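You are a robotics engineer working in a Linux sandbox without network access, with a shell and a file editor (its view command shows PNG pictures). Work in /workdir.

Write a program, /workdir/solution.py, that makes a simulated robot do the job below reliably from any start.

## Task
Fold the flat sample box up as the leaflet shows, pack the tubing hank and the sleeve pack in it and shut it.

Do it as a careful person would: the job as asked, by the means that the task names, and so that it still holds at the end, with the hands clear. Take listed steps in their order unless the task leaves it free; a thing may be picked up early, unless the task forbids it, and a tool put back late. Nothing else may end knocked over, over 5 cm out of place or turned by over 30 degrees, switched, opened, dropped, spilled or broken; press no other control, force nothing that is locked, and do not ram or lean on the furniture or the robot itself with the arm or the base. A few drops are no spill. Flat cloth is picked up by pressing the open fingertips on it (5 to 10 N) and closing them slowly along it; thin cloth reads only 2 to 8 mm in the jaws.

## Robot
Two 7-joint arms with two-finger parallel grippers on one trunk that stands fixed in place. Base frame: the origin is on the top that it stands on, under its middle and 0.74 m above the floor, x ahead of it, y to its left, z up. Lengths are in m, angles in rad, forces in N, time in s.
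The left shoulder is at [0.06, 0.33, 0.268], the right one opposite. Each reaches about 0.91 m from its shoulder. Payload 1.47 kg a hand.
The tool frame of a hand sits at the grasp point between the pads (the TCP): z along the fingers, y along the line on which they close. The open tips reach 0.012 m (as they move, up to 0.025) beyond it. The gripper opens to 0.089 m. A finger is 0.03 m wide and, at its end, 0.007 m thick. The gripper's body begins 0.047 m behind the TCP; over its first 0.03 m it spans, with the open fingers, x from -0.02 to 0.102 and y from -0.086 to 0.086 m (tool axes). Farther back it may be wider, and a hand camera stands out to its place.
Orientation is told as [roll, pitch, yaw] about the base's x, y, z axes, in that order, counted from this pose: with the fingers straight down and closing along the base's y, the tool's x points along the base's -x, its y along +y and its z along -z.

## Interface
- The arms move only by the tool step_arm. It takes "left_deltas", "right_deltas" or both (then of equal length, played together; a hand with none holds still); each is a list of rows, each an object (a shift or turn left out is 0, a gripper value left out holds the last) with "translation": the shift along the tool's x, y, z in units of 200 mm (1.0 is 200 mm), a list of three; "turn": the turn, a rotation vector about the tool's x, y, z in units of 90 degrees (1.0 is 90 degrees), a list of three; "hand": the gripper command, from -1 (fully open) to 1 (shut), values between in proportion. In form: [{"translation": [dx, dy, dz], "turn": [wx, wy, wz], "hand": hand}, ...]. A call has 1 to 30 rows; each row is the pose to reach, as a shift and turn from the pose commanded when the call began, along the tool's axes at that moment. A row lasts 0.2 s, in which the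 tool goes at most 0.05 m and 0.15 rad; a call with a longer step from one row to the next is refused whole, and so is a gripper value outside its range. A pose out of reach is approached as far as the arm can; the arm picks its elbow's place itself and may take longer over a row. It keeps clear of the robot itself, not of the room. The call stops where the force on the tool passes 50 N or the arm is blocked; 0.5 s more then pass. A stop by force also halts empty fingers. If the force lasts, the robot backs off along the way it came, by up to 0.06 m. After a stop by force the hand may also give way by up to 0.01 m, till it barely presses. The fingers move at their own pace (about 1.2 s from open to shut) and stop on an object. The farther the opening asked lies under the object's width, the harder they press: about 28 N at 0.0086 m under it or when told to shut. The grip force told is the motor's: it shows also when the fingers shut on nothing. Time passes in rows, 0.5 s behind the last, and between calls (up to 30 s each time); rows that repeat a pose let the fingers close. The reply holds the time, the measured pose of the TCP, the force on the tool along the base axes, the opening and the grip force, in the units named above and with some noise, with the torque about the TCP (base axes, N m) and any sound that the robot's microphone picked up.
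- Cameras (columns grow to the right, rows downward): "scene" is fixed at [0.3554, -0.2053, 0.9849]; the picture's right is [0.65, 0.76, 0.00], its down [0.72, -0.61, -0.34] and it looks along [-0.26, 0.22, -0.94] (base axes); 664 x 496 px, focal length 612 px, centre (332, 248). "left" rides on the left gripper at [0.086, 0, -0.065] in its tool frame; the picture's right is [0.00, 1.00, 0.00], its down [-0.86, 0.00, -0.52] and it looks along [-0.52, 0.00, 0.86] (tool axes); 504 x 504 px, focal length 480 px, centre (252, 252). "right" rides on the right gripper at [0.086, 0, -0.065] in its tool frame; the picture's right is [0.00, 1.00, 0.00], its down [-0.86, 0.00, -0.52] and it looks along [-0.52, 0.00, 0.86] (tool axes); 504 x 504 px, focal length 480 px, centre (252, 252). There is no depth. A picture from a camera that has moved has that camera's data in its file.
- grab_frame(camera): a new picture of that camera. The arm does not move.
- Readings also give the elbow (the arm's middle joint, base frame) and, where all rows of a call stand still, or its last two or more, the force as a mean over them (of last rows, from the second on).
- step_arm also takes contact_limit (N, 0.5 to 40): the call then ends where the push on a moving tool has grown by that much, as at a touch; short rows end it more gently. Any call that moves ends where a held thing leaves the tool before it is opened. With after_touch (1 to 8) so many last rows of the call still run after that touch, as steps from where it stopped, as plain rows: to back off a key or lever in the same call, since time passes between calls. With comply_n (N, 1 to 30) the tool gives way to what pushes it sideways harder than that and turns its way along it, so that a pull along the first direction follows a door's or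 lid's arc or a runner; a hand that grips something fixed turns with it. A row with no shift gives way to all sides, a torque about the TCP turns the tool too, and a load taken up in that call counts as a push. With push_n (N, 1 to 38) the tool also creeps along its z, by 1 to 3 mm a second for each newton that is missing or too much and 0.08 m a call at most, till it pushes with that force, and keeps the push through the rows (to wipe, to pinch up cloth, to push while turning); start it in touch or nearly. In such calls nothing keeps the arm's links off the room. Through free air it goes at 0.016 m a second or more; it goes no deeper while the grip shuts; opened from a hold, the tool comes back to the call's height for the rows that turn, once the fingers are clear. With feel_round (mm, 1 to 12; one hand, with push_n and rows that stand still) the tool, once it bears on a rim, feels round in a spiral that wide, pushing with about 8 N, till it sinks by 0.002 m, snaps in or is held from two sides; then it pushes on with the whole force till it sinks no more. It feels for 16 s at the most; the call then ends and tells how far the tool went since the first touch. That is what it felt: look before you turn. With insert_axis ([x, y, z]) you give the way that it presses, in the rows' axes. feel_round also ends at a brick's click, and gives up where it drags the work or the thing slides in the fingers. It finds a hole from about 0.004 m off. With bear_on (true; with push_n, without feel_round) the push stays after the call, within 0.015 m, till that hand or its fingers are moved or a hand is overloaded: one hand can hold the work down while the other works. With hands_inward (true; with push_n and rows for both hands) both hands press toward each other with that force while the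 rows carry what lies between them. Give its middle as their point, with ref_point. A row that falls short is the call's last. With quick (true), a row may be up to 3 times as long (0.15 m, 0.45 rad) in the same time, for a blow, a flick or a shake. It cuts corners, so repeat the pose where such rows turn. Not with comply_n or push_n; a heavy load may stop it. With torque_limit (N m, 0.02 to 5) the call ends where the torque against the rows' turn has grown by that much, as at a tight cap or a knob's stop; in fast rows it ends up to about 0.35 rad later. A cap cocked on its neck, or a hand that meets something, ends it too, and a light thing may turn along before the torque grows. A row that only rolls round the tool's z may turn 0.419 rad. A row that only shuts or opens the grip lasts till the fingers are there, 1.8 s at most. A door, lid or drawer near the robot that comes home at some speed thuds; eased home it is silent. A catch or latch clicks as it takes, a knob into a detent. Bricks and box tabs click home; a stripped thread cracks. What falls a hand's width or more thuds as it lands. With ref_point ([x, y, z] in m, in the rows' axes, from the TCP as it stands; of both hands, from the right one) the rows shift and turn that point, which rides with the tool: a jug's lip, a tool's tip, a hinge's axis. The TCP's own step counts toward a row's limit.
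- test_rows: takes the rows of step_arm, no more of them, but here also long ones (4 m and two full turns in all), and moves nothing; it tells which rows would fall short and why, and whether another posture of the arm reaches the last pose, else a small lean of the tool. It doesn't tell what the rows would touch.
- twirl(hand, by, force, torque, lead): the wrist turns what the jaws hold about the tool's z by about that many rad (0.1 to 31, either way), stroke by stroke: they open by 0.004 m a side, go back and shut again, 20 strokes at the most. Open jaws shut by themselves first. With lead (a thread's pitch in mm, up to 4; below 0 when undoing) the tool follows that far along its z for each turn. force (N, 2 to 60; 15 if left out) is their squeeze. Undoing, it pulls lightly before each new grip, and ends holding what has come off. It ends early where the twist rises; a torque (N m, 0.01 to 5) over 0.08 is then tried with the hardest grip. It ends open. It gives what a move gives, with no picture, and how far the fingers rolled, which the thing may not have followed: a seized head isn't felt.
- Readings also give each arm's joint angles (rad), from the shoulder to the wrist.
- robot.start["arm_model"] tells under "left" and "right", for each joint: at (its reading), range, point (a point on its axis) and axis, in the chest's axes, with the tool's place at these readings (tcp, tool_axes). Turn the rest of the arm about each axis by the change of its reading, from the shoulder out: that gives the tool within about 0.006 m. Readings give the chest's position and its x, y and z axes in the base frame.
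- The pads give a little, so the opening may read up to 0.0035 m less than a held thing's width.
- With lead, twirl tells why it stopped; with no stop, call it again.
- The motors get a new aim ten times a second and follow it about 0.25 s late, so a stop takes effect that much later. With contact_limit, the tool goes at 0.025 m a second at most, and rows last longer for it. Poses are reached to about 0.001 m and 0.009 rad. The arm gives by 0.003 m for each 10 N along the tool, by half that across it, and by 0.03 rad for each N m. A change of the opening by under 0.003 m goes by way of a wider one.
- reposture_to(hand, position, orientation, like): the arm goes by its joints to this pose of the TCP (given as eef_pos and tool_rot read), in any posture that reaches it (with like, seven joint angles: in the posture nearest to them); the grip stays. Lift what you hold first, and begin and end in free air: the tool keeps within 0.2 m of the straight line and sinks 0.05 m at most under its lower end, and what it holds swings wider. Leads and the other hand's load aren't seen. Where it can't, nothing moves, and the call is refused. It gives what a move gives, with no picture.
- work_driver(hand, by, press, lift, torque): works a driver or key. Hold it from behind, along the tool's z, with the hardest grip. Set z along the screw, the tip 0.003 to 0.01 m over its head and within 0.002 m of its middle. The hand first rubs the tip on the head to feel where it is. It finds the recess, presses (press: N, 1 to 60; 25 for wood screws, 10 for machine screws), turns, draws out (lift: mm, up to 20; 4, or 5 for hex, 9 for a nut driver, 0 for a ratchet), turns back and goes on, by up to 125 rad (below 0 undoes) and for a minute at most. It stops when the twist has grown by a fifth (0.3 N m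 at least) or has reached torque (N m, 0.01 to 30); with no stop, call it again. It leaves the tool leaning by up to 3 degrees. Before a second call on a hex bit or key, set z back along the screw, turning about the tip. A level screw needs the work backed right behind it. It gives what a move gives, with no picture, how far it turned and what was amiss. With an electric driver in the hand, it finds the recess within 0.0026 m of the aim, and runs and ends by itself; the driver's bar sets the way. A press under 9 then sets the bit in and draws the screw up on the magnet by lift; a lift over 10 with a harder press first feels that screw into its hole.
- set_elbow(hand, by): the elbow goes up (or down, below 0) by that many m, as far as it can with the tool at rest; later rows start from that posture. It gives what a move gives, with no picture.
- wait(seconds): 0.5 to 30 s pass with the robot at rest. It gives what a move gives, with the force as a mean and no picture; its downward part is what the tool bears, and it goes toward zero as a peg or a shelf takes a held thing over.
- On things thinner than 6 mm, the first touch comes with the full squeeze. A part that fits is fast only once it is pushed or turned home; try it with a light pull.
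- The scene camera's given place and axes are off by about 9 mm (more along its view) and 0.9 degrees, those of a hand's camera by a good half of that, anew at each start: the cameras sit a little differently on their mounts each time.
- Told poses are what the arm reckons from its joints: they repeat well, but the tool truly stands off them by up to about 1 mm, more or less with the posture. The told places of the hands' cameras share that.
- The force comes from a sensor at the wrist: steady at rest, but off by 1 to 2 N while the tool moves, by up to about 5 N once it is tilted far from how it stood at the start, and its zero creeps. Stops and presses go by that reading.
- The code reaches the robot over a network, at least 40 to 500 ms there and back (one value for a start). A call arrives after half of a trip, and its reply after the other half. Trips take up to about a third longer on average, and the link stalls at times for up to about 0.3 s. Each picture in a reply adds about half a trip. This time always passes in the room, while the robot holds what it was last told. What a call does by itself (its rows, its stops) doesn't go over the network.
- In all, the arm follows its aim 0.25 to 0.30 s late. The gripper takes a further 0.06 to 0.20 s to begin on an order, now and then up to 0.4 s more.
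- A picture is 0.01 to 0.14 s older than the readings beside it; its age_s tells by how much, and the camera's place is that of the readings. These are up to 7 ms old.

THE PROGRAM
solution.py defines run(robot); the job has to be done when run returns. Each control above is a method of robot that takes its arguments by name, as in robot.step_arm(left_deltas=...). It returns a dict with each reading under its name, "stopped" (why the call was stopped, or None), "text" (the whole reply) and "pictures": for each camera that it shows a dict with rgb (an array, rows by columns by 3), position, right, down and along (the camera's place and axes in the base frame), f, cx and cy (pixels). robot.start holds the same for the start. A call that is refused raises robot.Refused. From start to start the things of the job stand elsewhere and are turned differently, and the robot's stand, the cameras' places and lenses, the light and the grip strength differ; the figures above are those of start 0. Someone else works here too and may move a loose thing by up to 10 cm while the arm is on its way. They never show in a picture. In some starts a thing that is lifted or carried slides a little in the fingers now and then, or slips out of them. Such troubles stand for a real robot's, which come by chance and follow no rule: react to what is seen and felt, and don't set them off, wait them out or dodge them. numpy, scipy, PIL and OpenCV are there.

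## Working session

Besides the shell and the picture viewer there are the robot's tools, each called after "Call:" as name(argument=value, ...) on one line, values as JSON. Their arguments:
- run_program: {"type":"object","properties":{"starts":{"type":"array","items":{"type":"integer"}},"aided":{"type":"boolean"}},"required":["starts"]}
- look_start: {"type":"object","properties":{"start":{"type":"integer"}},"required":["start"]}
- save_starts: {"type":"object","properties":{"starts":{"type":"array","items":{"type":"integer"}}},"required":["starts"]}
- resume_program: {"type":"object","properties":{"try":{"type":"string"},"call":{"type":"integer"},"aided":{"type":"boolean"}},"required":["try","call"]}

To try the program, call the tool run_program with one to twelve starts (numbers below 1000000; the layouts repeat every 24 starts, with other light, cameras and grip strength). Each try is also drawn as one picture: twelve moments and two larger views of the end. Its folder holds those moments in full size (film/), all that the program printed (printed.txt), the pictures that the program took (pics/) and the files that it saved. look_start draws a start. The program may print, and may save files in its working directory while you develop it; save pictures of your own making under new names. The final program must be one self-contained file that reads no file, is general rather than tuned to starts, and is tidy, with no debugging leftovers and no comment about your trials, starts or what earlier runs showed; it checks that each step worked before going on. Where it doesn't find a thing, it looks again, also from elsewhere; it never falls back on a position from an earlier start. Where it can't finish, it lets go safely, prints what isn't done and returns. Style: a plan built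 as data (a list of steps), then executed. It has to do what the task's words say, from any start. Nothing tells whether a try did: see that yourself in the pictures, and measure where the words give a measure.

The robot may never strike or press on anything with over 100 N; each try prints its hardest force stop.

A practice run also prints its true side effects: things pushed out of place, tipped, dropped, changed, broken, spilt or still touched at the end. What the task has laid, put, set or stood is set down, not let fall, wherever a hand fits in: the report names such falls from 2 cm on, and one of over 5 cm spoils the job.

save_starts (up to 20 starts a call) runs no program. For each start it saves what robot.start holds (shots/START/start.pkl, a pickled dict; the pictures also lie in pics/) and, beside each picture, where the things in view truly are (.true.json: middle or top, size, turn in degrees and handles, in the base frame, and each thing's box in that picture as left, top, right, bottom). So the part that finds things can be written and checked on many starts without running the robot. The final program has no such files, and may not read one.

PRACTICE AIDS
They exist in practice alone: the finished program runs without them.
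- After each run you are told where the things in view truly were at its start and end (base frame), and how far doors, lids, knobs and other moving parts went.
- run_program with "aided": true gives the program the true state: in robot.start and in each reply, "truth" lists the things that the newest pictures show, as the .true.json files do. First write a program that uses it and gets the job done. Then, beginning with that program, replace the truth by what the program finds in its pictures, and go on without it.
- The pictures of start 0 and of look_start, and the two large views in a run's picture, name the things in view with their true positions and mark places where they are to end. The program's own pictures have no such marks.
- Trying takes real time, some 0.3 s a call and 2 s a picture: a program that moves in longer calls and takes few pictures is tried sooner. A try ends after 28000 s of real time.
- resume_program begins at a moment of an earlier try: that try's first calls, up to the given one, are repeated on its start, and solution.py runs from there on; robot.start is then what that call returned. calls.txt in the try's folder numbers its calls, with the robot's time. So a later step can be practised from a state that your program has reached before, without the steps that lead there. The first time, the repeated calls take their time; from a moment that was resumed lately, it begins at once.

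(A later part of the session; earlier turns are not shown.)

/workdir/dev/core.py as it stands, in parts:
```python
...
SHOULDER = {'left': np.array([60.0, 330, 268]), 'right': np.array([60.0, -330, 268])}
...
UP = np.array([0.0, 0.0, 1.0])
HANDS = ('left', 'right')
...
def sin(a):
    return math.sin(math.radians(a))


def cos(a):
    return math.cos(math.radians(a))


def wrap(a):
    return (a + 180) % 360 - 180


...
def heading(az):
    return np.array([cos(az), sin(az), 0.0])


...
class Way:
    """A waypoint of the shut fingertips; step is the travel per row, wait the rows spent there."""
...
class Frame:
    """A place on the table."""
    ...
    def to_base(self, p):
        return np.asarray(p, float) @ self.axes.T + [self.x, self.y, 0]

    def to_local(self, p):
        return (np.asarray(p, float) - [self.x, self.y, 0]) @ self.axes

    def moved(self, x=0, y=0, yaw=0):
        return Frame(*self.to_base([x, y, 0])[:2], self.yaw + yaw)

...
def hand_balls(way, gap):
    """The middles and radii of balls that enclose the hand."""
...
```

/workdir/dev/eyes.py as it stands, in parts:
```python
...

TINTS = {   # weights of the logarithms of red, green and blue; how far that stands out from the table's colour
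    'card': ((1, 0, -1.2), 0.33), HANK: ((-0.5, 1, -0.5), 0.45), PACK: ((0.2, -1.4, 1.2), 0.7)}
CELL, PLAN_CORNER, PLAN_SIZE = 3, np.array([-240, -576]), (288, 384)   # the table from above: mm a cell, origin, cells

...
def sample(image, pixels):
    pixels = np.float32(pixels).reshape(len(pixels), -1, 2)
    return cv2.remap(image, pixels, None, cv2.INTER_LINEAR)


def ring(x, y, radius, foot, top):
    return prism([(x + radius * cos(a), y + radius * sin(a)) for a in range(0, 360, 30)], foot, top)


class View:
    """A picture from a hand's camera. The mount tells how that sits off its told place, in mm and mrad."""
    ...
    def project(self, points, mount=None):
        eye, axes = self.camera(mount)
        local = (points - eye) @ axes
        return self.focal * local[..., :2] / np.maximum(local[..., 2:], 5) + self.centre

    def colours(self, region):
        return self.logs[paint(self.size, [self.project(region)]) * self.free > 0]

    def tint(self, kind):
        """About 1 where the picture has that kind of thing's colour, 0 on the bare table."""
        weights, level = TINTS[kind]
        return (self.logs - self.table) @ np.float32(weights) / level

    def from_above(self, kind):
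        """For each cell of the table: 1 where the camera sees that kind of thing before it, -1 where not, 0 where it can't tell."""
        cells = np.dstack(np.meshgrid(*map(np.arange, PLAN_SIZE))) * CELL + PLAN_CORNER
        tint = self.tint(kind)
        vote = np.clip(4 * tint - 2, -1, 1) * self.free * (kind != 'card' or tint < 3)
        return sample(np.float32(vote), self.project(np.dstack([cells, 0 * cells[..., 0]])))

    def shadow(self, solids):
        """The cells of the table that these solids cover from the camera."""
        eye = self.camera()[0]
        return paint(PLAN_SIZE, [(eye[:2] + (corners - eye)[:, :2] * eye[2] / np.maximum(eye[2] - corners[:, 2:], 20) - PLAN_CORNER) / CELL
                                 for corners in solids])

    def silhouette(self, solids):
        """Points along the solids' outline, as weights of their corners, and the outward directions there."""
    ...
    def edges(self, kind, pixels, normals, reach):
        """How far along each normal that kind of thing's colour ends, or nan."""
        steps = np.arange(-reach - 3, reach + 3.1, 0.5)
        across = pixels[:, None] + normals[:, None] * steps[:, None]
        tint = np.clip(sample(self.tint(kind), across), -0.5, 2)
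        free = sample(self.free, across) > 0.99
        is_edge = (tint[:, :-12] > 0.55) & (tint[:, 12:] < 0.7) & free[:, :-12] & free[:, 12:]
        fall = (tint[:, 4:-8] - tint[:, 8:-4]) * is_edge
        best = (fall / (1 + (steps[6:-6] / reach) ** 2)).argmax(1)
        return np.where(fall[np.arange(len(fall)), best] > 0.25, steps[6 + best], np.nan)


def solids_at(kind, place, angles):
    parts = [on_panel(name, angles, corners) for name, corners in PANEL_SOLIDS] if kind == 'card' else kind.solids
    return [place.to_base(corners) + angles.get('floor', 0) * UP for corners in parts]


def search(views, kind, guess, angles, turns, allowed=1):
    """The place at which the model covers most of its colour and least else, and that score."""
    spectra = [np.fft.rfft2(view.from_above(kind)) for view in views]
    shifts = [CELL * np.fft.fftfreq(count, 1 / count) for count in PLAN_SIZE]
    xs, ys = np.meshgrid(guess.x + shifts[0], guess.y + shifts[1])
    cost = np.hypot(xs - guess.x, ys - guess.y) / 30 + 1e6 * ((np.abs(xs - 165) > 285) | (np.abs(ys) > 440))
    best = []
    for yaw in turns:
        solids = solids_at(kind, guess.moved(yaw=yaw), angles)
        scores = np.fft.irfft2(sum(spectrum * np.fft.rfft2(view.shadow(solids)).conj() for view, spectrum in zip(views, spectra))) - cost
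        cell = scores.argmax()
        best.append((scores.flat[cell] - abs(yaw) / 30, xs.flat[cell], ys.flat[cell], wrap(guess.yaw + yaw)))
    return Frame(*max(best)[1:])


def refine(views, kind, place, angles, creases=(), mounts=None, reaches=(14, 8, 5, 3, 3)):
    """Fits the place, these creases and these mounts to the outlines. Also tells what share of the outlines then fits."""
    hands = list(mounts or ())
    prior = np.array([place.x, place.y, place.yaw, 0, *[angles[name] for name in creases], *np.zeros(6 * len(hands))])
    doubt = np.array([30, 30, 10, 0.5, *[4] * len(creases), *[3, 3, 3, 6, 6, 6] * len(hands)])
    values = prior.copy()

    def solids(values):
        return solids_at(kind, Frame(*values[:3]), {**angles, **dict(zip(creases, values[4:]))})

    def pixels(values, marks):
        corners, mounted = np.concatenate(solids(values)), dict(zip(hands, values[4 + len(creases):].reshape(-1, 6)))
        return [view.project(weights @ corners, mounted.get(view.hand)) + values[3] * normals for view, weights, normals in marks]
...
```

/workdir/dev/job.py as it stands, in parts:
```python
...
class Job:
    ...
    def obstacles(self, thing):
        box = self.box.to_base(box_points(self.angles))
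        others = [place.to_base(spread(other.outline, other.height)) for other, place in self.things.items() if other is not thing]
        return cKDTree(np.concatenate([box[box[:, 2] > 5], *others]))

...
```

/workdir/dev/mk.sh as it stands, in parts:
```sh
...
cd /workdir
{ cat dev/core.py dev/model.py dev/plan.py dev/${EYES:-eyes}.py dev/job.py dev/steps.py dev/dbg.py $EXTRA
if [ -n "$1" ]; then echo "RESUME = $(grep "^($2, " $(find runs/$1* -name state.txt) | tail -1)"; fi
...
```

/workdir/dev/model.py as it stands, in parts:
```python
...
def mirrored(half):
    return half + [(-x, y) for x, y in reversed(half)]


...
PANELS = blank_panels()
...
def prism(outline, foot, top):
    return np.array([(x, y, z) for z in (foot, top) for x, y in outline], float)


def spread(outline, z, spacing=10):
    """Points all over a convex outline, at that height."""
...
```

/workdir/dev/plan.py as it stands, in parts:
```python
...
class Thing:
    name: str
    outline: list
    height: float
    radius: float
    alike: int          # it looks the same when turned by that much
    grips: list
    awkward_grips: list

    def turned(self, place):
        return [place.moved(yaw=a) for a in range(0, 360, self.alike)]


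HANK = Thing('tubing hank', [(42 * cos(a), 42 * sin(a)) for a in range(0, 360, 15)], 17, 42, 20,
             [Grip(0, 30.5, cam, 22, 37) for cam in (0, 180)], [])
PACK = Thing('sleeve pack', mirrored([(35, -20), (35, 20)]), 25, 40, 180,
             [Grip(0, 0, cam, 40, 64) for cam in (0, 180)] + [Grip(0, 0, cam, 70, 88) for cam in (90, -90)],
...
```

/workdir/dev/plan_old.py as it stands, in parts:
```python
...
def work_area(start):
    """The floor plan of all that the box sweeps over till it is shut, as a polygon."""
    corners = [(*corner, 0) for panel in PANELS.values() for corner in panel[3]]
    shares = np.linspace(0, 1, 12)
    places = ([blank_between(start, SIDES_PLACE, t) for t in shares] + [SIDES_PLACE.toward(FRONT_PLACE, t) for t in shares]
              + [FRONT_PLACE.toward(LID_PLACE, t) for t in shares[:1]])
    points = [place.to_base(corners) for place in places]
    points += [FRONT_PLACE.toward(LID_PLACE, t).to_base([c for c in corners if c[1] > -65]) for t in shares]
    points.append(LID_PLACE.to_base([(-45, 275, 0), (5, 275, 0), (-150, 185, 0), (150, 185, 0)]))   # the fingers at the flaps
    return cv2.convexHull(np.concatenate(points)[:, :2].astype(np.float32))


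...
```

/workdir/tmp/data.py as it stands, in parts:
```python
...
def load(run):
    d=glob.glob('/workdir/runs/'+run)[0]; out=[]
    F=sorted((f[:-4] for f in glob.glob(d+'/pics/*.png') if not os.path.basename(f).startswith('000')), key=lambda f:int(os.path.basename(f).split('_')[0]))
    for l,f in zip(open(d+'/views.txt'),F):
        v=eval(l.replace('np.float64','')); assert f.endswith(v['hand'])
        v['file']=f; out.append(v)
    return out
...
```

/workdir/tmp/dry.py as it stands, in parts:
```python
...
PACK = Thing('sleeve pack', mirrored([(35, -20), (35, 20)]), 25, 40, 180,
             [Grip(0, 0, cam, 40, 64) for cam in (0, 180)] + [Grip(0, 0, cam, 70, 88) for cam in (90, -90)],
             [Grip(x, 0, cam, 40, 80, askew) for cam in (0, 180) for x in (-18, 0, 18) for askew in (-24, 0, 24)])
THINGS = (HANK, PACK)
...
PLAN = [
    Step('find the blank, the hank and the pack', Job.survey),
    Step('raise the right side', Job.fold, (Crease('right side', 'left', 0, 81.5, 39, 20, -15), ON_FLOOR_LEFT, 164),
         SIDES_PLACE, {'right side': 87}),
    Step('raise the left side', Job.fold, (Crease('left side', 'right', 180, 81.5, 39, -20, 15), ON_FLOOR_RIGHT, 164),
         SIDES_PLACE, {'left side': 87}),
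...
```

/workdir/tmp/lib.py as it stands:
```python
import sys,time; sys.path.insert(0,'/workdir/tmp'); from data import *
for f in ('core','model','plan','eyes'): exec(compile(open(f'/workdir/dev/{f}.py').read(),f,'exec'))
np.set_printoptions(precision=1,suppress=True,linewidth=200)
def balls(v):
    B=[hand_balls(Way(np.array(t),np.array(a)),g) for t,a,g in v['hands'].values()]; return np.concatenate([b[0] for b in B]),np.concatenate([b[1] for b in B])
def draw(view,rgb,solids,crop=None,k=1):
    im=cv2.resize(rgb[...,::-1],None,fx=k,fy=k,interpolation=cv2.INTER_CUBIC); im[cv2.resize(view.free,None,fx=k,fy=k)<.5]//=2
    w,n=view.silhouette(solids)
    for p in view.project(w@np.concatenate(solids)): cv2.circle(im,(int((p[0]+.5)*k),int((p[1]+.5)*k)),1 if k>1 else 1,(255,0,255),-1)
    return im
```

```bash
cd /workdir; python3 - <<'P'
def sub(f, a, b):
    s=open(f).read(); assert s.count(a)==1,(f,a,s.count(a)); open(f,'w').write(s.replace(a,b))
sub('dev/eyes.py',"place.to_base(corners) + angles.get('floor', 0) * UP for","place.to_base(corners) for")
P='dev/plan.py'
sub(P,"""    outline: list
    height: float
""","""    solids: list        # the corners of its convex parts
""")
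sub(P,"""HANK = Thing('tubing hank', [(42 * cos(a), 42 * sin(a)) for a in range(0, 360, 15)], 17, 42, 20,
             [Grip""","""HANK_SECTION = ((20, 8.5), (23, 15), (31, 17), (39, 15), (42, 8.5), (39, 2), (23, 2))
HANK = Thing('tubing hank', [np.array([r * heading(a) + z * UP for r, z in HANK_SECTION for a in (start, start + 20)])
                             for start in range(0, 360, 20)], 42, 20,
             [Grip""")
sub(P,"mirrored([(35, -20), (35, 20)]), 25, 40, 180,","[prism(mirrored([(35, -20), (35, 20)]), 0, 25)], 40, 180,")
sub(P,"""    def turned(self, place):""","""    def points(self):
        corners = np.concatenate(self.solids)
        return spread(cv2.convexHull(np.float32(corners[:, :2]))[:, 0], corners[:, 2].max())

    def turned(self, place):""")
sub('dev/job.py',"place.to_base(spread(other.outline, other.height))","place.to_base(other.points())")
P
cat > tmp/v5.py <<'P'
exec(open('/workdir/tmp/lib.py').read())
V=load('074_start12'); U=load('074_start18'); u=[v for v in U if v['by'][-3] in('hold','carry') or v['by'][-2]=='hold']
print([ (v['pic'],v['by'][-3]) for v in u])
S=[V[i] for i in (11,12,14,69,70,72)]+[V[78],V[81],u[0],u[3],u[4],u[7]]
I=[cv2.resize(pic(v)['rgb'][...,::-1],None,fx=.5,fy=.5,interpolation=cv2.INTER_AREA) for v in S]
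cv2.imwrite('/workdir/tmp/m.png',np.vstack([np.hstack(I[:6]),np.hstack(I[6:])]))
P
python3 tmp/v5.py
```

```text
[(12, 'carry'), (13, 'hold'), (14, 'hold'), (15, 'hold'), (76, 'carry'), (77, 'hold'), (78, 'hold'), (79, 'hold'), (85, 'carry'), (86, 'hold'), (87, 'hold'), (88, 'hold')]
```

View /workdir/tmp/m.png

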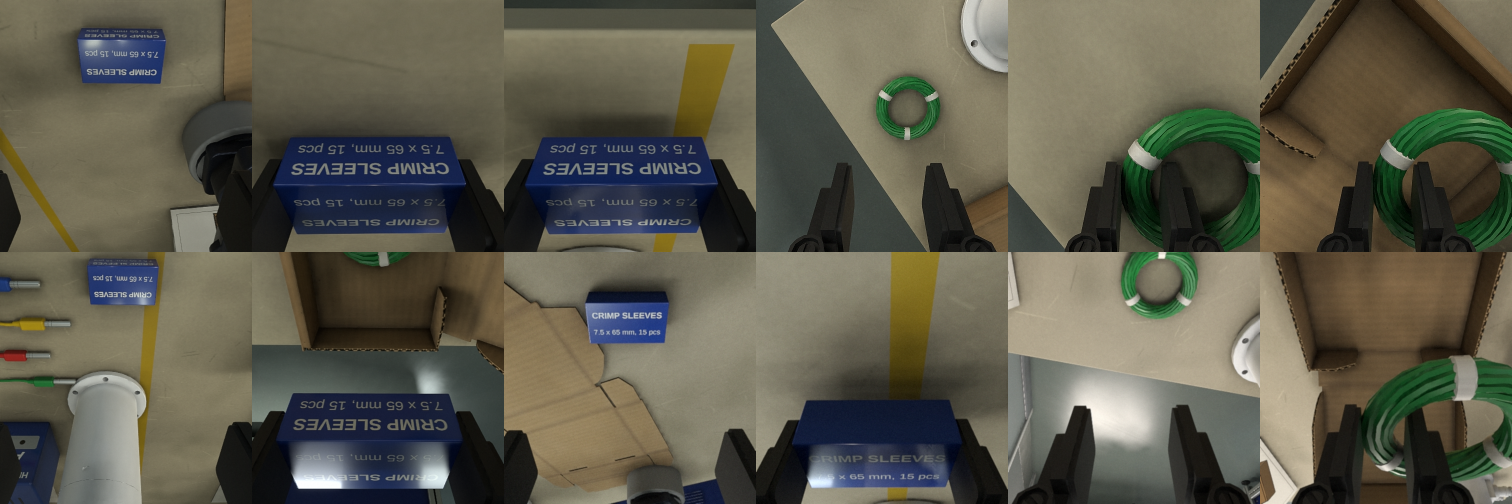

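```bash
cd /workdir; cat >> dev/eyes.py <<'P'


def bend_to_fit(views, place, angles):
    """Tries other angles for each crease in turn and keeps those that explain the pictures clearly better. Also gives the score."""
    votes = [view.from_above('card') for view in views]

    def score(tried):
        solids = solids_at('card', place, tried)
        return (sum((vote * view.shadow(solids)).sum() for view, vote in zip(views, votes))
                - sum(30 + abs(tried[name] - angle) / 2 for name, angle in angles.items() if tried[name] != angle))

    best = angles
    for _ in range(2):
        before = best
        for name in angles:
            best = max([best, *[{**best, name: angle} for angle in (angles[name], *range(-40 * ('ear' in name), 101, 10))]], key=score)
        if best == before:
            break
    return score(best), best


class Eyes:
    """Finds the box and the things by fitting their outlines to the pictures of the hands' cameras."""

    def __init__(self, robot, arms):
        self.robot, self.arms = robot, arms
        self.mounts = {hand: np.zeros(6) for hand in HANDS}
        self.table = {}

    def view(self, hand):
        picture = self.robot.grab_frame(camera=hand)['pictures'][hand]
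        balls = [hand_balls(self.arms.measured(each), self.arms.gap(each)) for each in HANDS]
        view = View(hand, picture, self.mounts[hand], [np.concatenate(part) for part in zip(*balls)])
        if hand not in self.table:   # a camera's first picture is of the mostly bare table before its shoulder
            side = np.sign(SHOULDER[hand][1])
            self.table[hand] = np.median(view.colours(prism(list(itertools.product((130, 295), (side * 170, side * 390))), 0, 0)), 0)
        view.table = self.table[hand]
        return view

    def calibrate(self, views):
        """The flat blank's place, or None. Views from all round it also tell how the cameras sit on the hands."""
        place = search(views, 'card', Frame(200, 0, 0), {}, range(-180, 180, 5))
        place, _, share = refine(views, 'card', place, {}, mounts=self.mounts, reaches=(20, 14, 8, 5, 3, 3, 3))
        log('NOTE calib', round(share, 2), self.mounts)  # DEV
        return place if share > 0.7 else None

    def follow(self, views, box, angles, expect):
        """The box's place and angles, or None. It was last seen as box and angles tell, and should since have changed by expect."""
        fits = []
        for guess in [{**angles, **expect}] + [angles] * bool(expect):
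            place, _, share = refine(views, 'card', box, guess)
            if share < 0.8:
                place = refine(views, 'card', search(views, 'card', box, guess, range(-60, 61, 4)), guess)[0]
            score, bent = bend_to_fit(views, place, guess)
            fits.append((score - 40 * len(fits), *refine(views, 'card', place, bent, list(bent), reaches=(8, 5, 3, 3))))
            if fits[-1][3] > 0.93 and bent == guess:
                break
        _, place, angles, share = max(fits, key=lambda fit: fit[0])
        self.share = share  # DEV
        return (place, angles) if share > 0.6 else None

    def confirms(self, view, box, angles):
        """Whether the picture shows card where the box should be and nowhere next to it."""
        covered, vote = view.shadow(solids_at('card', box, angles)), view.from_above('card')
        inner, outer, near = [cv2.morphologyEx(covered, kind, np.ones((size, size))) > 0
                              for kind, size in ((cv2.MORPH_ERODE, 5), (cv2.MORPH_DILATE, 5), (cv2.MORPH_DILATE, 15))]
        packed = np.maximum(*map(view.from_above, THINGS)) > -0.5
        self.wrong = ((vote < -0.5) & inner & ~packed).sum(), ((vote > 0.5) & near & ~outer).sum()  # DEV
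        return ((vote < -0.5) & inner & ~packed).sum() + ((vote > 0.5) & near & ~outer).sum() < 150

    def find(self, views, thing):
        place = Frame(200, 0, 0)
        for _ in range(2):
            place = search(views, thing, place, {}, range(0, 180, 10) if thing.alike == 180 else [0])
        views = [view for view in views if (view.from_above(thing) * view.shadow(solids_at(thing, place, {}))).sum() > 0]
        place, _, share = refine(views, thing, place, {})
        self.share = share  # DEV
        return place if share > 0.5 else None

    def top_line(self, hand, thing):
        """For each column of the hand's picture, the row in which a held thing begins."""
        coloured = cv2.erode(np.uint8(self.view(hand).tint(thing) > 0.5), np.ones((5, 5)))[150:]
        return np.where(coloured.any(0), coloured.argmax(0), 999)
P
cat >> tmp/lib.py <<'P'
def log(*a): pass
class FR:
    def grab_frame(s,camera): return {'pictures':{camera:pic(s.v)}}
    def measured(s,h): t,a,g=s.v['hands'][h]; return Way(np.array(t),np.array(a))
    def gap(s,h): return s.v['hands'][h][2]
SH={'right side': 'RS', 'left side': 'LS', 'right front ear': 'RFE', 'left front ear': 'LFE', 'right back ear': 'RBE', 'left back ear': 'LBE','front wall': 'FW', 'wall top': 'WT', 'inner wall': 'IW', 'back wall': 'BW', 'lid': 'LID', 'flap': 'FLAP', 'right wing': 'RW', 'left wing': 'LW'}
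def opened(run):
    V=load(run); r=FR(); E=Eyes(r,r)
    def see(v): r.v=v; return E.view(v['hand'])
    W=[see(v) for v in V[:8]]; b=E.calibrate(W)
    return V,E,see,b,W
def why(v): return v['by'][-3] if v['by'][-3]!='views' else v['by'][-4]
def err(b,T): return np.r_[T.to_local([b.x,b.y,0])[:2],wrap(b.yaw-T.yaw)]
P
cat > tmp/v6.py <<'P'
exec(open('/workdir/tmp/lib.py').read())
EXP={1:{'right side':87},2:{'left side':87},3:{'right front ear':90,'right back ear':90},4:{'left front ear':90,'left back ear':90},5:{'front wall':41,'wall top':52},6:{'front wall':89,'wall top':84,'inner wall':95},7:{'left wing':89},8:{'flap':66},9:{'right wing':89},10:{'back wall':38}}
for s in sys.argv[1:]:
    V,E,see,b,W=opened(f'074_start{s}'); A={n:0 for n in PANELS if n!='floor'}; print('START',s); act=None
    for i,v in enumerate(V):
        if i<8: continue
        if why(v)=='approach':
            act=v['by'][-4]; ok=E.confirms(see(v),b,A)
            if sum(E.wrong)>40: print('    confirm',i,ok,E.wrong)
        if why(v)=='look' and v['hand']=='right':
            t=time.time(); moved=act in('drag_blank','slide_box'); ex={} if moved or act is None else EXP.get(v['step'],{})
            r=E.follow([see(V[i-1]),see(v)],Frame(*v['belief'][0]) if moved else b,A,ex); act=None
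            if not r: print(i,'NONE',E.share); continue
            b,A=r; print(i,v['step'],err(b,Frame(*v['box'])),round(E.share,2),' '.join(f"{SH[n]}{A[n]:.0f}/{v['angles'].get(n,0):.0f}" for n in A if abs(A[n]-v['angles'].get(n,0))>3.5),f'{time.time()-t:.0f}s')
P
python3 tmp/v6.py 12 5
```

```text
START 12
9 0 [ 0.6 -0.8  0.4] 0.99  1s
16 1 [ 0.6 -1.   0.4] 1.0  1s
19 1 [ 0.2 -1.4  0.1] 0.98 LBE4/0 1s
22 1 [ 0.6 -1.2  0.1] 0.99 LBE5/1 2s
25 1 [-0.6 -0.7  0.4] 0.99  1s
28 1 [ 0.2 -0.9  0.4] 0.99  3s
31 1 [ 0.4 -1.   0.3] 0.96  3s
    confirm 32 True (np.int64(10), np.int64(74))
34 2 [ 0.3 -0.9  0.3] 0.97  3s
37 3 [-0.5 -1.4 -0.1] 0.98  1s
40 4 [-0.5 -1.1 -0. ] 0.99  1s
43 5 [ 0.8 -1.2  0. ] 0.94  1s
46 5 [-0.2  0.1 -0.3] 0.93  4s
    confirm 47 True (np.int64(0), np.int64(61))
49 6 [ 0.4 -0.9 -0.5] 0.95  4s
52 7 [-0.9  1.2  0.2] 0.98  1s
55 7 [-0.5  0.9  0.3] 0.98  1s
58 8 [0.3 0.4 0.3] 0.97  1s
61 9 [-0.4 -0.4  0.2] 0.99  1s
64 10 [ 0.2 -0.3 -0.3] 0.98 BW-1/7 LID9/-2 FLAP58/64 5s
67 10 [ 0.3 -0.6 -0.2] 0.96 BW31/37 LID8/1 FLAP63/67 5s
76 11 [ 0.2 -0.4 -0.2] 0.97 BW33/37 LID6/1 1s
85 12 [ 0.3 -0.4 -0.1] 0.98 LID4/1 1s
START 5
9 0 [-0.  -1.  -0.1] 1.0  1s
16 1 [-0.  -1.2 -0. ] 1.0  1s
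19 1 [ 0.4 -0.5  0.2] 0.99  1s
22 1 [-0.4 -1.  -0.4] 0.99  1s
25 1 [-0.  -0.4 -0.4] 0.89  4s
28 2 [-0.2 -0.5 -0.4] 0.91  4s
    confirm 29 True (np.int64(17), np.int64(35))
31 3 [-0.3 -0.9  0.3] 0.93  1s
34 4 [ 0.2 -0.1 -0.5] 0.93  4s
37 5 [ 0.5 -1.  -0.4] 0.91  1s
40 5 [ 0.1 -0.1  0.4] 0.92  4s
    confirm 41 True (np.int64(0), np.int64(141))
43 6 [0.2 0.2 0. ] 0.9  4s
46 7 [0.1 0.4 0.2] 0.99  2s
49 7 [-0.   0.7  0.1] 1.0  1s
52 8 [ 0.2 -0.2  0.2] 0.98  1s
55 9 [0.  0.1 0.3] 0.97 RW88/84 1s
58 10 [-0.2 -0.1 -0.5] 0.94 BW2/8 LID-0/-9 RW88/84 LBE93/89 4s
61 10 [-0.2  0.2 -0.6] 0.97 BW3/8 LID-2/-9 LBE93/89 4s
64 10 [-1.  -0.   0.3] 0.98 BW4/8 LID-4/-9 LBE93/89 4s
67 10 [-0.6  0.4  0.4] 0.98 LID-5/-10 LBE93/89 4s
```

```bash
cd /workdir; cat > tmp/v7.py <<'P'
exec(open('/workdir/tmp/lib.py').read())
V,E,see,b,W=opened('074_start5'); I=[]
for i in (41,42,43):
    v=V[i]; w=see(v); A={n:v['angles'].get(n,0) for n in PANELS if n!='floor'}
    im=draw(w,pic(v)['rgb'],solids_at('card',Frame(*v['box']),A)); t=cv2.cvtColor(np.clip(w.tint('card')*128+64,0,255).astype(np.uint8),cv2.COLOR_GRAY2BGR); t[(abs(w.tint('card')-.5)<.06)]=(0,0,255)
    I.append(np.vstack([im[:400],t[:400]]))
cv2.imwrite('/workdir/tmp/m.png',np.hstack(I))
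for s in (5,7,12,17,18):
    V,E,see,b,W=opened(f'074_start{s}'); o=[]
    for i,v in enumerate(V):
        if why(v)=='approach':
            A={n:v['angles'].get(n,0) for n in PANELS if n!='floor'}; T=Frame(*v['box']); w=see(v); p,_,sh=refine([w],'card',T,A); e=err(p,T)
            p2,_,sh2=refine([w],'card',T.moved(25,-20,0),A); n=len(w.silhouette(solids_at('card',T,A))[1])
            o.append(f"{n}:{np.hypot(*e[:2]):.1f}/{sh:.2f}|{np.hypot(*err(p2,T.moved(25,-20,0))[:2]):.0f}/{sh2:.1f}")
    print(s,' '.join(o))
P
python3 tmp/v7.py
```

```text
5 52:0.5/0.94|0/0.0 69:2.7/0.99|0/0.0 119:1.0/0.98|2/0.0 133:1.3/0.95|14/0.0 197:1.1/0.59|5/0.0 189:0.9/0.99|6/0.1 92:1.8/0.97|15/0.1 166:1.0/0.99|5/0.0 174:1.3/0.49|32/0.5 79:0.3/1.00|0/0.0 129:2.1/0.98|13/0.1 136:0.9/0.99|40/0.1 137:0.5/0.91|36/0.2 111:0.4/0.97|9/0.0 115:0.8/0.95|9/0.1 118:0.9/1.00|9/0.1 116:1.5/0.97|12/0.1
7 66:1.0/0.99|0/0.0 68:1.2/0.93|0/0.0 74:1.7/0.95|0/0.0 121:1.8/0.99|0/0.0 131:0.8/0.93|20/0.1 210:0.8/0.59|13/0.0 183:1.5/1.00|9/0.1 82:0.4/0.95|10/0.1 162:1.7/0.99|1/0.0 170:1.6/0.48|31/0.5 81:1.0/0.96|0/0.0 145:1.3/0.97|27/0.1 152:0.6/0.97|34/0.2 131:0.9/0.89|34/0.2 119:1.1/0.97|3/0.0 122:0.7/0.95|6/0.1 120:0.5/0.95|15/0.1 81:1.8/0.99|0/0.0 124:0.7/0.88|5/0.1
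12 71:1.4/0.80|0/0.0 76:1.8/0.95|0/0.0 74:1.7/0.94|0/0.0 124:2.4/0.97|11/0.0 123:2.6/0.97|3/0.0 132:1.2/0.92|13/0.1 199:1.9/0.55|7/0.0 185:1.1/0.99|9/0.0 92:1.5/0.95|22/0.1 154:1.5/0.99|0/0.0 182:1.8/0.64|31/0.6 93:2.1/0.98|0/0.0 137:2.2/0.98|15/0.0 150:0.3/0.97|6/0.0 132:0.6/0.90|37/0.2 122:0.7/0.96|2/0.0 121:0.4/0.80|5/0.0 169:0.3/1.00|17/0.1
17 72:1.4/0.96|2/0.0 101:1.6/1.00|21/0.1 149:0.7/0.96|12/0.1 172:1.9/0.98|7/0.0 143:1.5/0.98|8/0.0 100:1.6/0.99|5/0.0 75:2.5/0.99|0/0.0 124:2.7/0.97|3/0.0 131:1.2/0.97|31/0.8 209:1.8/0.56|13/0.0 196:1.0/0.78|13/0.1 90:2.1/0.96|18/0.1 165:1.9/1.00|0/0.0 180:0.5/0.49|32/0.5 84:1.7/0.82|0/0.0 143:1.0/0.87|11/0.1 153:0.6/0.89|34/0.2 137:1.3/0.73|10/0.1 120:1.2/0.66|19/0.1 128:1.0/0.70|7/0.1 126:1.0/0.70|11/0.1 127:0.9/0.70|13/0.1
18 122:0.6/0.85|8/0.1 122:0.5/0.93|16/0.1 115:0.6/0.93|0/0.0 108:0.6/0.79|0/0.0 103:1.3/0.90|7/0.0 71:2.5/0.93|0/0.0 127:0.9/0.98|0/0.0 132:1.9/0.96|15/0.1 204:1.0/0.74|6/0.0 184:1.4/0.68|27/0.0 86:0.7/0.85|12/0.0 158:0.8/1.00|0/0.0 181:1.4/0.49|33/0.5 83:0.4/0.81|0/0.0 135:0.9/0.78|22/0.1 149:1.2/0.88|33/0.2 134:1.1/0.90|35/0.1 119:0.4/0.68|5/0.0 120:4.3/0.53|6/0.1 169:1.2/1.00|6/0.0
```

View /workdir/tmp/m.png

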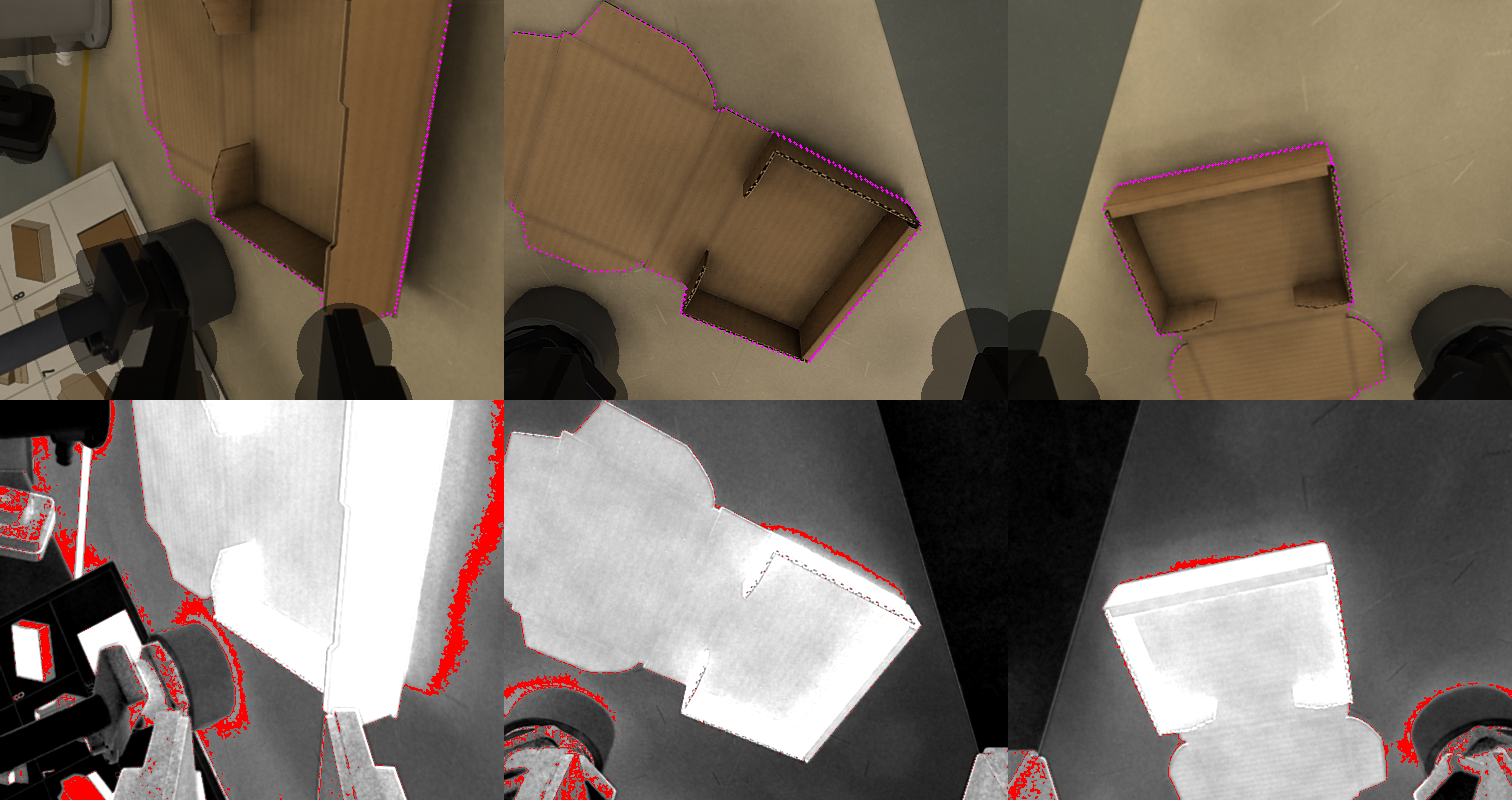

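```bash
cd /workdir; python3 - <<'P'
def sub(f, a, b):
    s=open(f).read(); assert s.count(a)==1,(f,a,s.count(a)); open(f,'w').write(s.replace(a,b))
E='dev/eyes.py'
s=open(E).read()
a=s.index('TINTS = {'); b=s.index('CELL, PLAN')
s=s[:a]+'''TINTS = {   # of the logarithms of red, green and blue as against the table's: about 1 on that kind of thing
    'card': lambda red, green, blue: (red - blue - 0.2 * np.maximum(blue, -0.45)) / 0.33,
    HANK: lambda red, green, blue: (green - red / 2 - blue / 2) / 0.45,
    PACK: lambda red, green, blue: (0.2 * red - 1.4 * green + 1.2 * blue) / 0.7}
'''+s[b:]
a=s.index('        """About 1 where'); b=s.index('    def from_above')
s=s[:a]+'''        return np.float32(TINTS[kind](*cv2.split(self.logs - self.table)))

'''+s[b:]
a=s.index('        """Whether the picture shows card'); b=s.index('    def find')
s=s[:a]+'''        """Whether the box's outline, as far as it is in the picture, is where it should be."""
        place, _, share = refine([view], 'card', box, angles)
        self.wrong = round(share, 2), round(math.hypot(place.x - box.x, place.y - box.y), 1), round(place.yaw - box.yaw, 1)  # DEV
        return len(view.silhouette(solids_at('card', box, angles))[1]) < 25 or (share > 0.35 and place.near(box, 7, 3))

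'''+s[b:]
open(E,'w').write(s)
sub(E,"(tint[:, 12:] < 0.7) &","(tint[:, 12:] < np.maximum(0.7, tint[:, :-12] - 0.8)) &")
sub(E,"*[4] * len(creases)","*[6] * len(creases)")
sub('tmp/v6.py',"if sum(E.wrong)>40:","if E.wrong[0]<.7 or E.wrong[1]>3:")
P
(python3 tmp/v6.py 12 5 7 > tmp/a.txt & python3 tmp/v6.py 17 18 > tmp/b.txt; wait); cat tmp/a.txt tmp/b.txt | awk '/START|confirm|NONE/||/\//{print; next} {split($0,p,"]"); split(p[2],q," "); if (q[1]<0.93) print}' | sed 's/  */ /g'
```

```text
START 12
19 1 [ 0.2 -1.4 0.1] 0.98 LBE4/0 1s
22 1 [ 0.5 -1.2 0.1] 1.0 LBE5/1 2s
25 1 [-0.6 -0.6 0.4] 0.99 LBE5/1 1s
 confirm 26 True (np.float64(0.95), 3.2, np.float64(-0.3))
 confirm 29 True (np.float64(0.96), 3.4, np.float64(-0.3))
43 5 [ 0.7 -1.1 0. ] 0.96 LFE93/89 1s
58 8 [0.2 0.5 0.3] 0.97 LBE93/89 1s
61 9 [-0.4 -0.3 0.2] 0.99 LBE93/89 1s
64 10 [ 0. 0.1 -0.3] 0.99 BW2/7 LID4/-2 LBE94/89 5s
67 10 [ 0.1 -0.5 -0.2] 0.98 LID4/1 LBE94/89 5s
76 11 [ 0.2 -0.3 -0.2] 0.98 LBE94/89 1s
85 12 [ 0.1 -0.4 -0.2] 0.99 RFE85/90 LBE95/89 1s
START 5
9 0 [-0.1 -1.1 -0.1] 1.0 LBE4/0 1s
16 1 [-0. -1.2 -0. ] 0.99 LBE4/0 1s
49 7 [0.1 0.7 0.1] 1.0 LBE95/89 1s
52 8 [ 0.2 -0.2 0.3] 0.98 LBE94/89 1s
55 9 [0.1 0.1 0.3] 0.99 LBE94/89 1s
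58 10 [-0.3 -0. -0.5] 0.99 BW3/8 LID-2/-9 LBE94/89 3s
61 10 [-0. 0.2 -0.6] 0.98 LID-4/-9 LBE94/89 3s
64 10 [-0.9 -0. 0.3] 0.98 LID-6/-9 LBE94/89 4s
67 10 [-0.6 0.3 0.4] 0.98 LBE94/89 4s
START 7
 confirm 26 True (np.float64(0.97), 3.4, np.float64(-0.3))
43 5 [ 0.4 -0.7 -0.1] 0.97 WT53/50 LW4/0 1s
46 6 [-0.6 -1.6 -0.2] 0.96 LW4/0 4s
49 7 [-0.7 -0.6 -0.1] 0.99 LW4/0 1s
52 7 [-0.7 -0.7 -0.1] 0.99 LS92/88 1s
55 8 [ 0.6 -1.2 -0.2] 0.96 RBE92/89 LBE93/89 1s
58 9 [ 0.4 -1.1 -0.2] 0.98 RBE92/89 LBE94/89 1s
61 10 [ 0.2 -1.1 -0.3] 0.98 LID1/-2 RFE86/90 RBE92/88 LBE94/89 4s
64 10 [-0.4 -1.1 -0.4] 0.97 LID1/-2 RFE85/90 RBE92/88 LBE94/89 3s
67 10 [ 0.6 -0.6 -0.4] 0.97 RFE84/90 RBE93/88 LBE95/89 3s
70 10 [-0.3 -1. -0.2] 0.96 RFE84/90 RBE93/88 LBE95/89 1s
73 10 [-0.4 -1.1 -0.1] 0.97 FLAP21/26 RFE84/90 RBE93/88 LBE95/89 4s
START 17
25 1 [ 0.6 0.9 -0. ] 0.96 RS-4/-0 1s
31 1 [ 1.1 -2. -0. ] 0.92 1s
 confirm 35 True (np.float64(0.99), 3.4, np.float64(-0.5))
 confirm 38 True (np.float64(0.98), 3.7, np.float64(-0.6))
55 5 [ 0.3 0.5 -0.5] 0.99 IW-1/3 1s
58 6 [-0.3 0.2 -0.6] 0.98 RBE93/89 5s
61 7 [0.3 1.3 0.1] 0.98 RBE93/89 LBE94/89 1s
64 7 [0.6 1.6 0.1] 0.99 RS92/88 RBE93/89 LBE96/89 1s
67 8 [ 0.7 1.7 -0. ] 0.99 RBE93/89 LBE96/89 1s
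70 9 [ 0.8 1.4 -0.1] 0.99 RBE93/89 RW88/84 LBE96/89 1s
73 10 [1. 1.4 0.1] 0.99 LID-6/-10 RBE93/88 LBE96/89 4s
76 10 [1.4 1.5 0.1] 0.99 RBE93/88 LBE95/89 3s
79 10 [1. 1.3 0.1] 0.98 RBE93/88 LBE95/89 3s
82 10 [1.1 1. 0. ] 0.98 RBE92/88 LBE96/89 4s
START 18
9 0 [ 0.6 0.6 -0.4] 0.9 1s
16 1 [ 0.7 0.6 -0.4] 0.89 1s
22 1 [ 0.4 0.4 -0.3] 0.93 LS-5/-0 1s
25 1 [-0.6 0.6 0.1] 0.91 1s
28 1 [-0.5 0.5 -0.4] 0.9 2s
34 1 [-0.1 -0.5 -0.4] 0.91 1s
43 3 [0.5 0.2 0.4] 0.94 FLAP-4/0 1s
55 6 [-0.6 0.4 0.1] 0.99 RBE93/89 1s
58 7 [0.5 0.1 0.4] 0.97 RBE93/89 1s
61 7 [0.6 0.1 0.4] 0.97 RBE92/89 LBE93/89 1s
64 8 [0.3 0.1 0.4] 0.97 RBE92/88 LBE94/89 4s
67 9 [0.2 0. 0.3] 0.98 RBE92/88 RW88/84 LBE95/89 1s
70 10 [ 0.4 -0.4 0.1] 0.98 LID5/-2 RBE92/88 RW87/84 LBE95/89 5s
73 10 [ 0.5 -0.1 0.3] 0.99 LID5/1 RW87/84 LBE96/89 5s
82 11 [0.4 0. 0.3] 0.99 RW87/84 LBE97/89 1s
91 12 [ 0.5 -0. 0.3] 0.99 RW88/84 LBE98/89 2s
```

```bash
cd /workdir; cat > tmp/v8.py <<'P'
exec(open('/workdir/tmp/lib.py').read())
for s in sys.argv[1:]:
    V,E,see,b,W=opened(s if '_' in s else f'074_start{s}'); o=[]; N=0
    for i,v in enumerate(V):
        k=why(v)
        if i==7: S=W; k='SURVEY'
        elif i<8 or k in('approach','hold','top_line'): continue
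        elif k in('look','pack'):
            if v['hand']=='left' or (k=='look' and v['step']<11 and i%4): continue
            S=[see(V[i-1]),see(v)]
        else: S=[see(v)]
        for t in THINGS:
            if t.name not in v['things']: continue
            x,y,z,yaw,_=v['things'][t.name]; p=E.find(S,t); T=Frame(x,y,yaw)
            vis=max(np.mean(sample(w.free,w.project(T.to_base(t.points())))) for w in S)
            if p:
                d=math.hypot(p.x-x,p.y-y); a=(p.yaw-yaw+90)%180-90 if t is PACK else 0
                if d>2.2 or abs(a)>2.5 or E.share<.65 or k in('carry','SURVEY'): o.append(f"{i}{k[:3]} {t.name[0]} {d:.1f},{a:.0f} s{E.share:.2f} v{vis:.1f}")
                else: N+=1
            elif vis>.5: o.append(f"{i}{k[:3]} {t.name[0]} MISS s{E.share:.2f} v{vis:.1f}")
    print(s,N,'ok;',' | '.join(o))
P
(python3 tmp/v8.py 12 5 7 > tmp/a.txt & python3 tmp/v8.py 17 18 10 > tmp/b.txt; wait); cat tmp/a.txt tmp/b.txt | cut -c1-1200
```

```text
12 13 ok; 7SUR t 0.6,0 s0.61 v1.0 | 7SUR s 0.6,-0 s1.00 v1.0 | 11car s 0.5,-0 s1.00 v1.0 | 52loo t 0.8,0 s0.64 v1.0 | 68see t 0.6,0 s0.62 v1.0 | 69car t 0.6,0 s0.61 v1.0 | 74pac t 1.1,0 s0.59 v1.0 | 74pac s MISS s0.00 v0.6 | 76loo t 1.1,0 s0.59 v1.0 | 76loo s MISS s0.00 v0.6 | 78car s 1.2,-0 s0.97 v1.0 | 83pac t 1.2,0 s0.59 v1.0 | 85loo t 1.2,0 s0.60 v1.0
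5 10 ok; 7SUR t 0.6,0 s0.63 v1.0 | 7SUR s 0.4,-1 s1.00 v1.0 | 11car s 0.6,-0 s1.00 v1.0 | 52loo t 0.6,0 s0.64 v1.0
7 2 ok; 7SUR t 0.8,0 s0.62 v1.0 | 7SUR s 1.8,-1 s0.94 v1.0 | 11car s 2.0,1 s1.00 v1.0 | 16loo t 0.7,0 s0.59 v1.0 | 16loo s 4.2,-0 s1.00 v1.0 | 28loo t 0.5,0 s0.61 v1.0 | 28loo s 3.3,0 s1.00 v1.0 | 40loo t 0.8,0 s0.64 v1.0 | 40loo s 3.7,1 s1.00 v1.0 | 52loo t 0.5,0 s0.64 v1.0 | 52loo s 3.9,-0 s1.00 v1.0 | 64loo s 3.3,1 s1.00 v1.0
17 13 ok; 7SUR t 0.7,0 s0.65 v1.0 | 7SUR s 0.3,0 s0.90 v1.0 | 11car s 2.1,0 s1.00 v1.0
18 9 ok; 7SUR t 0.4,0 s0.55 v1.0 | 7SUR s 0.2,-0 s0.97 v1.0 | 11car s MISS s0.00 v1.0 | 16loo t MISS s0.49 v0.9 | 28loo t MISS s0.47 v0.9 | 40loo t MISS s0.49 v0.9 | 52loo t MISS s0.49 v0.9 | 64loo t MISS s0.50 v0.9 | 74see t 0.6,0 s0.60 v1.0 | 75car t 1.2,0 s0.58 v0.9 | 80pac t 1.4,0 s0.58 v1.0 | 82loo t 1.4,0 s0.57 v1.0 | 83see t MISS s0.48 v0.8 | 84car s 0.8,-0 s1.00 v1.0 | 89pac t 1.7,0 s0.58 v1.0 | 89pac s 4.8,0 s1.00 v1.0 | 91loo t 1.5,0 s0.57 v1.0 | 91loo s 4.7,0 s1.00 v1.0
10 19 ok; 7SUR t 0.5,0 s0.60 v1.0 | 7SUR s 1.2,0 s1.00 v1.0 | 12loo s 2.4,1 s1.00 v0.9 | 36loo s 2.2,1 s1.00 v0.9 | 48loo s 2.3,1 s1.00 v0.9
```

```bash
cd /workdir; python3 - <<'P'
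def sub(f, a, b):
    s=open(f).read(); assert s.count(a)==1,(f,a,s.count(a)); open(f,'w').write(s.replace(a,b))
E='dev/eyes.py'
s=open(E).read()
a=s.index('    def find'); b=s.index('    def top_line')
s=s[:a]+'''    def find(self, views, thing):
        """The thing's place, or None unless a picture shows its colour over most of its shape and hardly any around it."""
        def shows(view):
            vote, inside = view.from_above(thing), view.shadow(solids_at(thing, place, {})) > 0
            around = border(border(inside) | inside) > 0
            self.stats.append((round(vote[inside].mean(), 2), round((vote[around] > 0).mean(), 2)))  # DEV
            return vote[inside].mean() > 0.15 and (vote[around] > 0).mean() < 0.1

        place = Frame(200, 0, 0)
        self.stats = []  # DEV
        for _ in range(2):
            place = search(views, thing, place, {}, range(0, 180, 10) if thing.alike == 180 else [0])
        views = [view for view in views if shows(view)]
        return refine(views, thing, place, {})[0] if views else None

'''+s[b:]
open(E,'w').write(s)
sub(E,"def ring(","""def border(mask):
    return cv2.dilate(np.uint8(mask), np.ones((5, 5))) - mask


def ring(""")
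sub(E,"""        scores = np.fft.irfft2(sum(spectrum * np.fft.rfft2(view.shadow(solids)).conj() for view, spectrum in zip(views, spectra))) - cost
""","""        shapes = [np.float32(shadow) - border(shadow) for shadow in (view.shadow(solids) for view in views)]
        scores = np.fft.irfft2(sum(spectrum * np.fft.rfft2(shape).conj() for shape, spectrum in zip(shapes, spectra))) - cost
""")
sub(E,"turns, allowed=1):","turns):")
sub(E,"least else, and that score.","least else.")
sub('tmp/v8.py',"""if d>2.2 or abs(a)>2.5 or E.share<.65 or k in('carry','SURVEY'): o.append(f"{i}{k[:3]} {t.name[0]} {d:.1f},{a:.0f} s{E.share:.2f} v{vis:.1f}")""","""if d>3.5 or abs(a)>2.5 or k in('carry','seek','pack'): o.append(f"{i}{k[:3]} {t.name[0]} {d:.1f},{a:.0f} {st()}")""")
sub('tmp/v8.py',"""MISS s{E.share:.2f} v{vis:.1f}")""","""MISS {st()} v{vis:.1f}")""")
sub('tmp/v8.py',"""            if t.name not in v['things']: continue
""","""            if t.name not in v['things']: continue
            st=lambda:' '.join(f'{a:.2f}/{b:.2f}' for a,b in E.stats)
""")
P
(python3 tmp/v8.py 12 5 7 > tmp/a.txt & python3 tmp/v8.py 17 18 10 > tmp/b.txt; wait); cat tmp/a.txt tmp/b.txt | cut -c1-900
```

```text
12 15 ok; 10see s 1.4,0 0.62/0.00 | 11car s 0.5,-0 0.65/0.00 | 68see t 0.6,0 0.37/0.00 | 69car t 0.6,0 0.29/0.00 | 74pac t 1.1,0 0.37/0.00 0.39/0.00 | 74pac s 19.8,83 0.00/0.00 0.28/0.01 | 76loo s 19.8,83 0.00/0.00 0.28/0.01 | 77see s 0.9,-0 0.65/0.00 | 78car s 1.2,-0 0.65/0.00 | 83pac t 1.2,0 0.36/0.00 0.38/0.00 | 83pac s 1.6,0 0.76/0.00 0.77/0.00
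5 12 ok; 10see s 0.5,-1 0.78/0.00 | 11car s 0.6,-0 0.74/0.00
7 9 ok; 10see s 1.5,0 0.71/0.00 | 11car s 2.0,1 0.66/0.00 | 16loo s 4.1,-0 0.00/0.00 0.71/0.00 | 40loo s 3.5,1 0.00/0.00 0.71/0.00 | 52loo s 3.8,1 0.00/0.00 0.71/0.00
17 14 ok; 10see s 0.4,-0 0.73/0.00 | 11car s 2.2,0 0.64/0.00
18 10 ok; 10see s 0.8,0 0.16/0.00 | 11car s 401.8,28 0.53/0.00 | 16loo t MISS 0.00/0.00 0.06/0.00 v0.9 | 28loo t MISS 0.00/0.00 0.09/0.00 v0.9 | 40loo t MISS 0.00/0.00 0.10/0.00 v0.9 | 52loo t MISS 0.00/0.00 0.08/0.00 v0.9 | 64loo t MISS 0.00/0.00 0.08/0.00 v0.9 | 74see t 0.6,0 0.30/0.00 | 75car t 1.2,0 0.28/0.00 | 80pac t 1.4,0 0.39/0.00 0.25/0.00 | 80pac s 1.9,-0 0.71/0.00 0.00/0.00 | 83see t 5.3,0 0.29/0.00 | 83see s 1.6,-1 0.75/0.00 | 84car s 0.8,-0 0.70/0.00 | 89pac t 1.7,0 0.39/0.00 0.24/0.00 | 89pac s 4.8,0 0.71/0.00 -0.23/0.00 | 91loo s 4.7,0 0.71/0.00 -0.23/0.00
10 6 ok; 10see s 1.0,0 0.74/0.00 | 12loo t MISS 0.10/0.00 0.00/0.00 v0.6 | 13see s 1.0,0 0.74/0.00 | 16see s 1.3,0 0.74/0.00 | 19see s 0.9,0 0.73/0.00 | 22see s 1.0,0 0.73/0.00 | 24loo t MISS 0.10/0.00 0.00/0.00 v0.5 | 25see s 1.1,0 0.76/0.00 | 28see s 1.0,0 0.74/0.00 | 31see s 1.3,-0 0.69/0.00 | 34see s 1.1,0 0.75/0.00 | 36loo t MISS 0.10/0.00 0.00/0.00 v0.6 | 37see s 1.4,-0 0.73/0.00 | 40see s 1.1,0 0.75/0.00 | 43see s 1.0,0 0.74/0.00 | 46see s 1.0,0 0.76/0.00 | 48loo t MISS 0.11/0.00 0.00/0.00 v0.6 | 49see s 1.0,0 0.74/0.00
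```

```bash
cd /workdir; cat > tmp/v9.py <<'P'
exec(open('/workdir/tmp/lib.py').read())
V,E,see,b,W=opened('074_start18'); I=[]
for i in (10,11,16,89):
    v=V[i]; w=see(v); t=cv2.cvtColor(np.clip(w.tint(PACK)*128+64,0,255).astype(np.uint8),cv2.COLOR_GRAY2BGR); t[w.tint(PACK)>.5,:2]=0; t[w.tint(HANK)>.5,::2]=0; t[w.free<.5]//=2
    I.append(np.vstack([pic(v)['rgb'][...,::-1],t]))
cv2.imwrite('/workdir/tmp/m.png',cv2.resize(np.hstack(I),None,fx=.7,fy=.7,interpolation=cv2.INTER_AREA))
P
python3 tmp/v9.py
```

```text
(no output)
```

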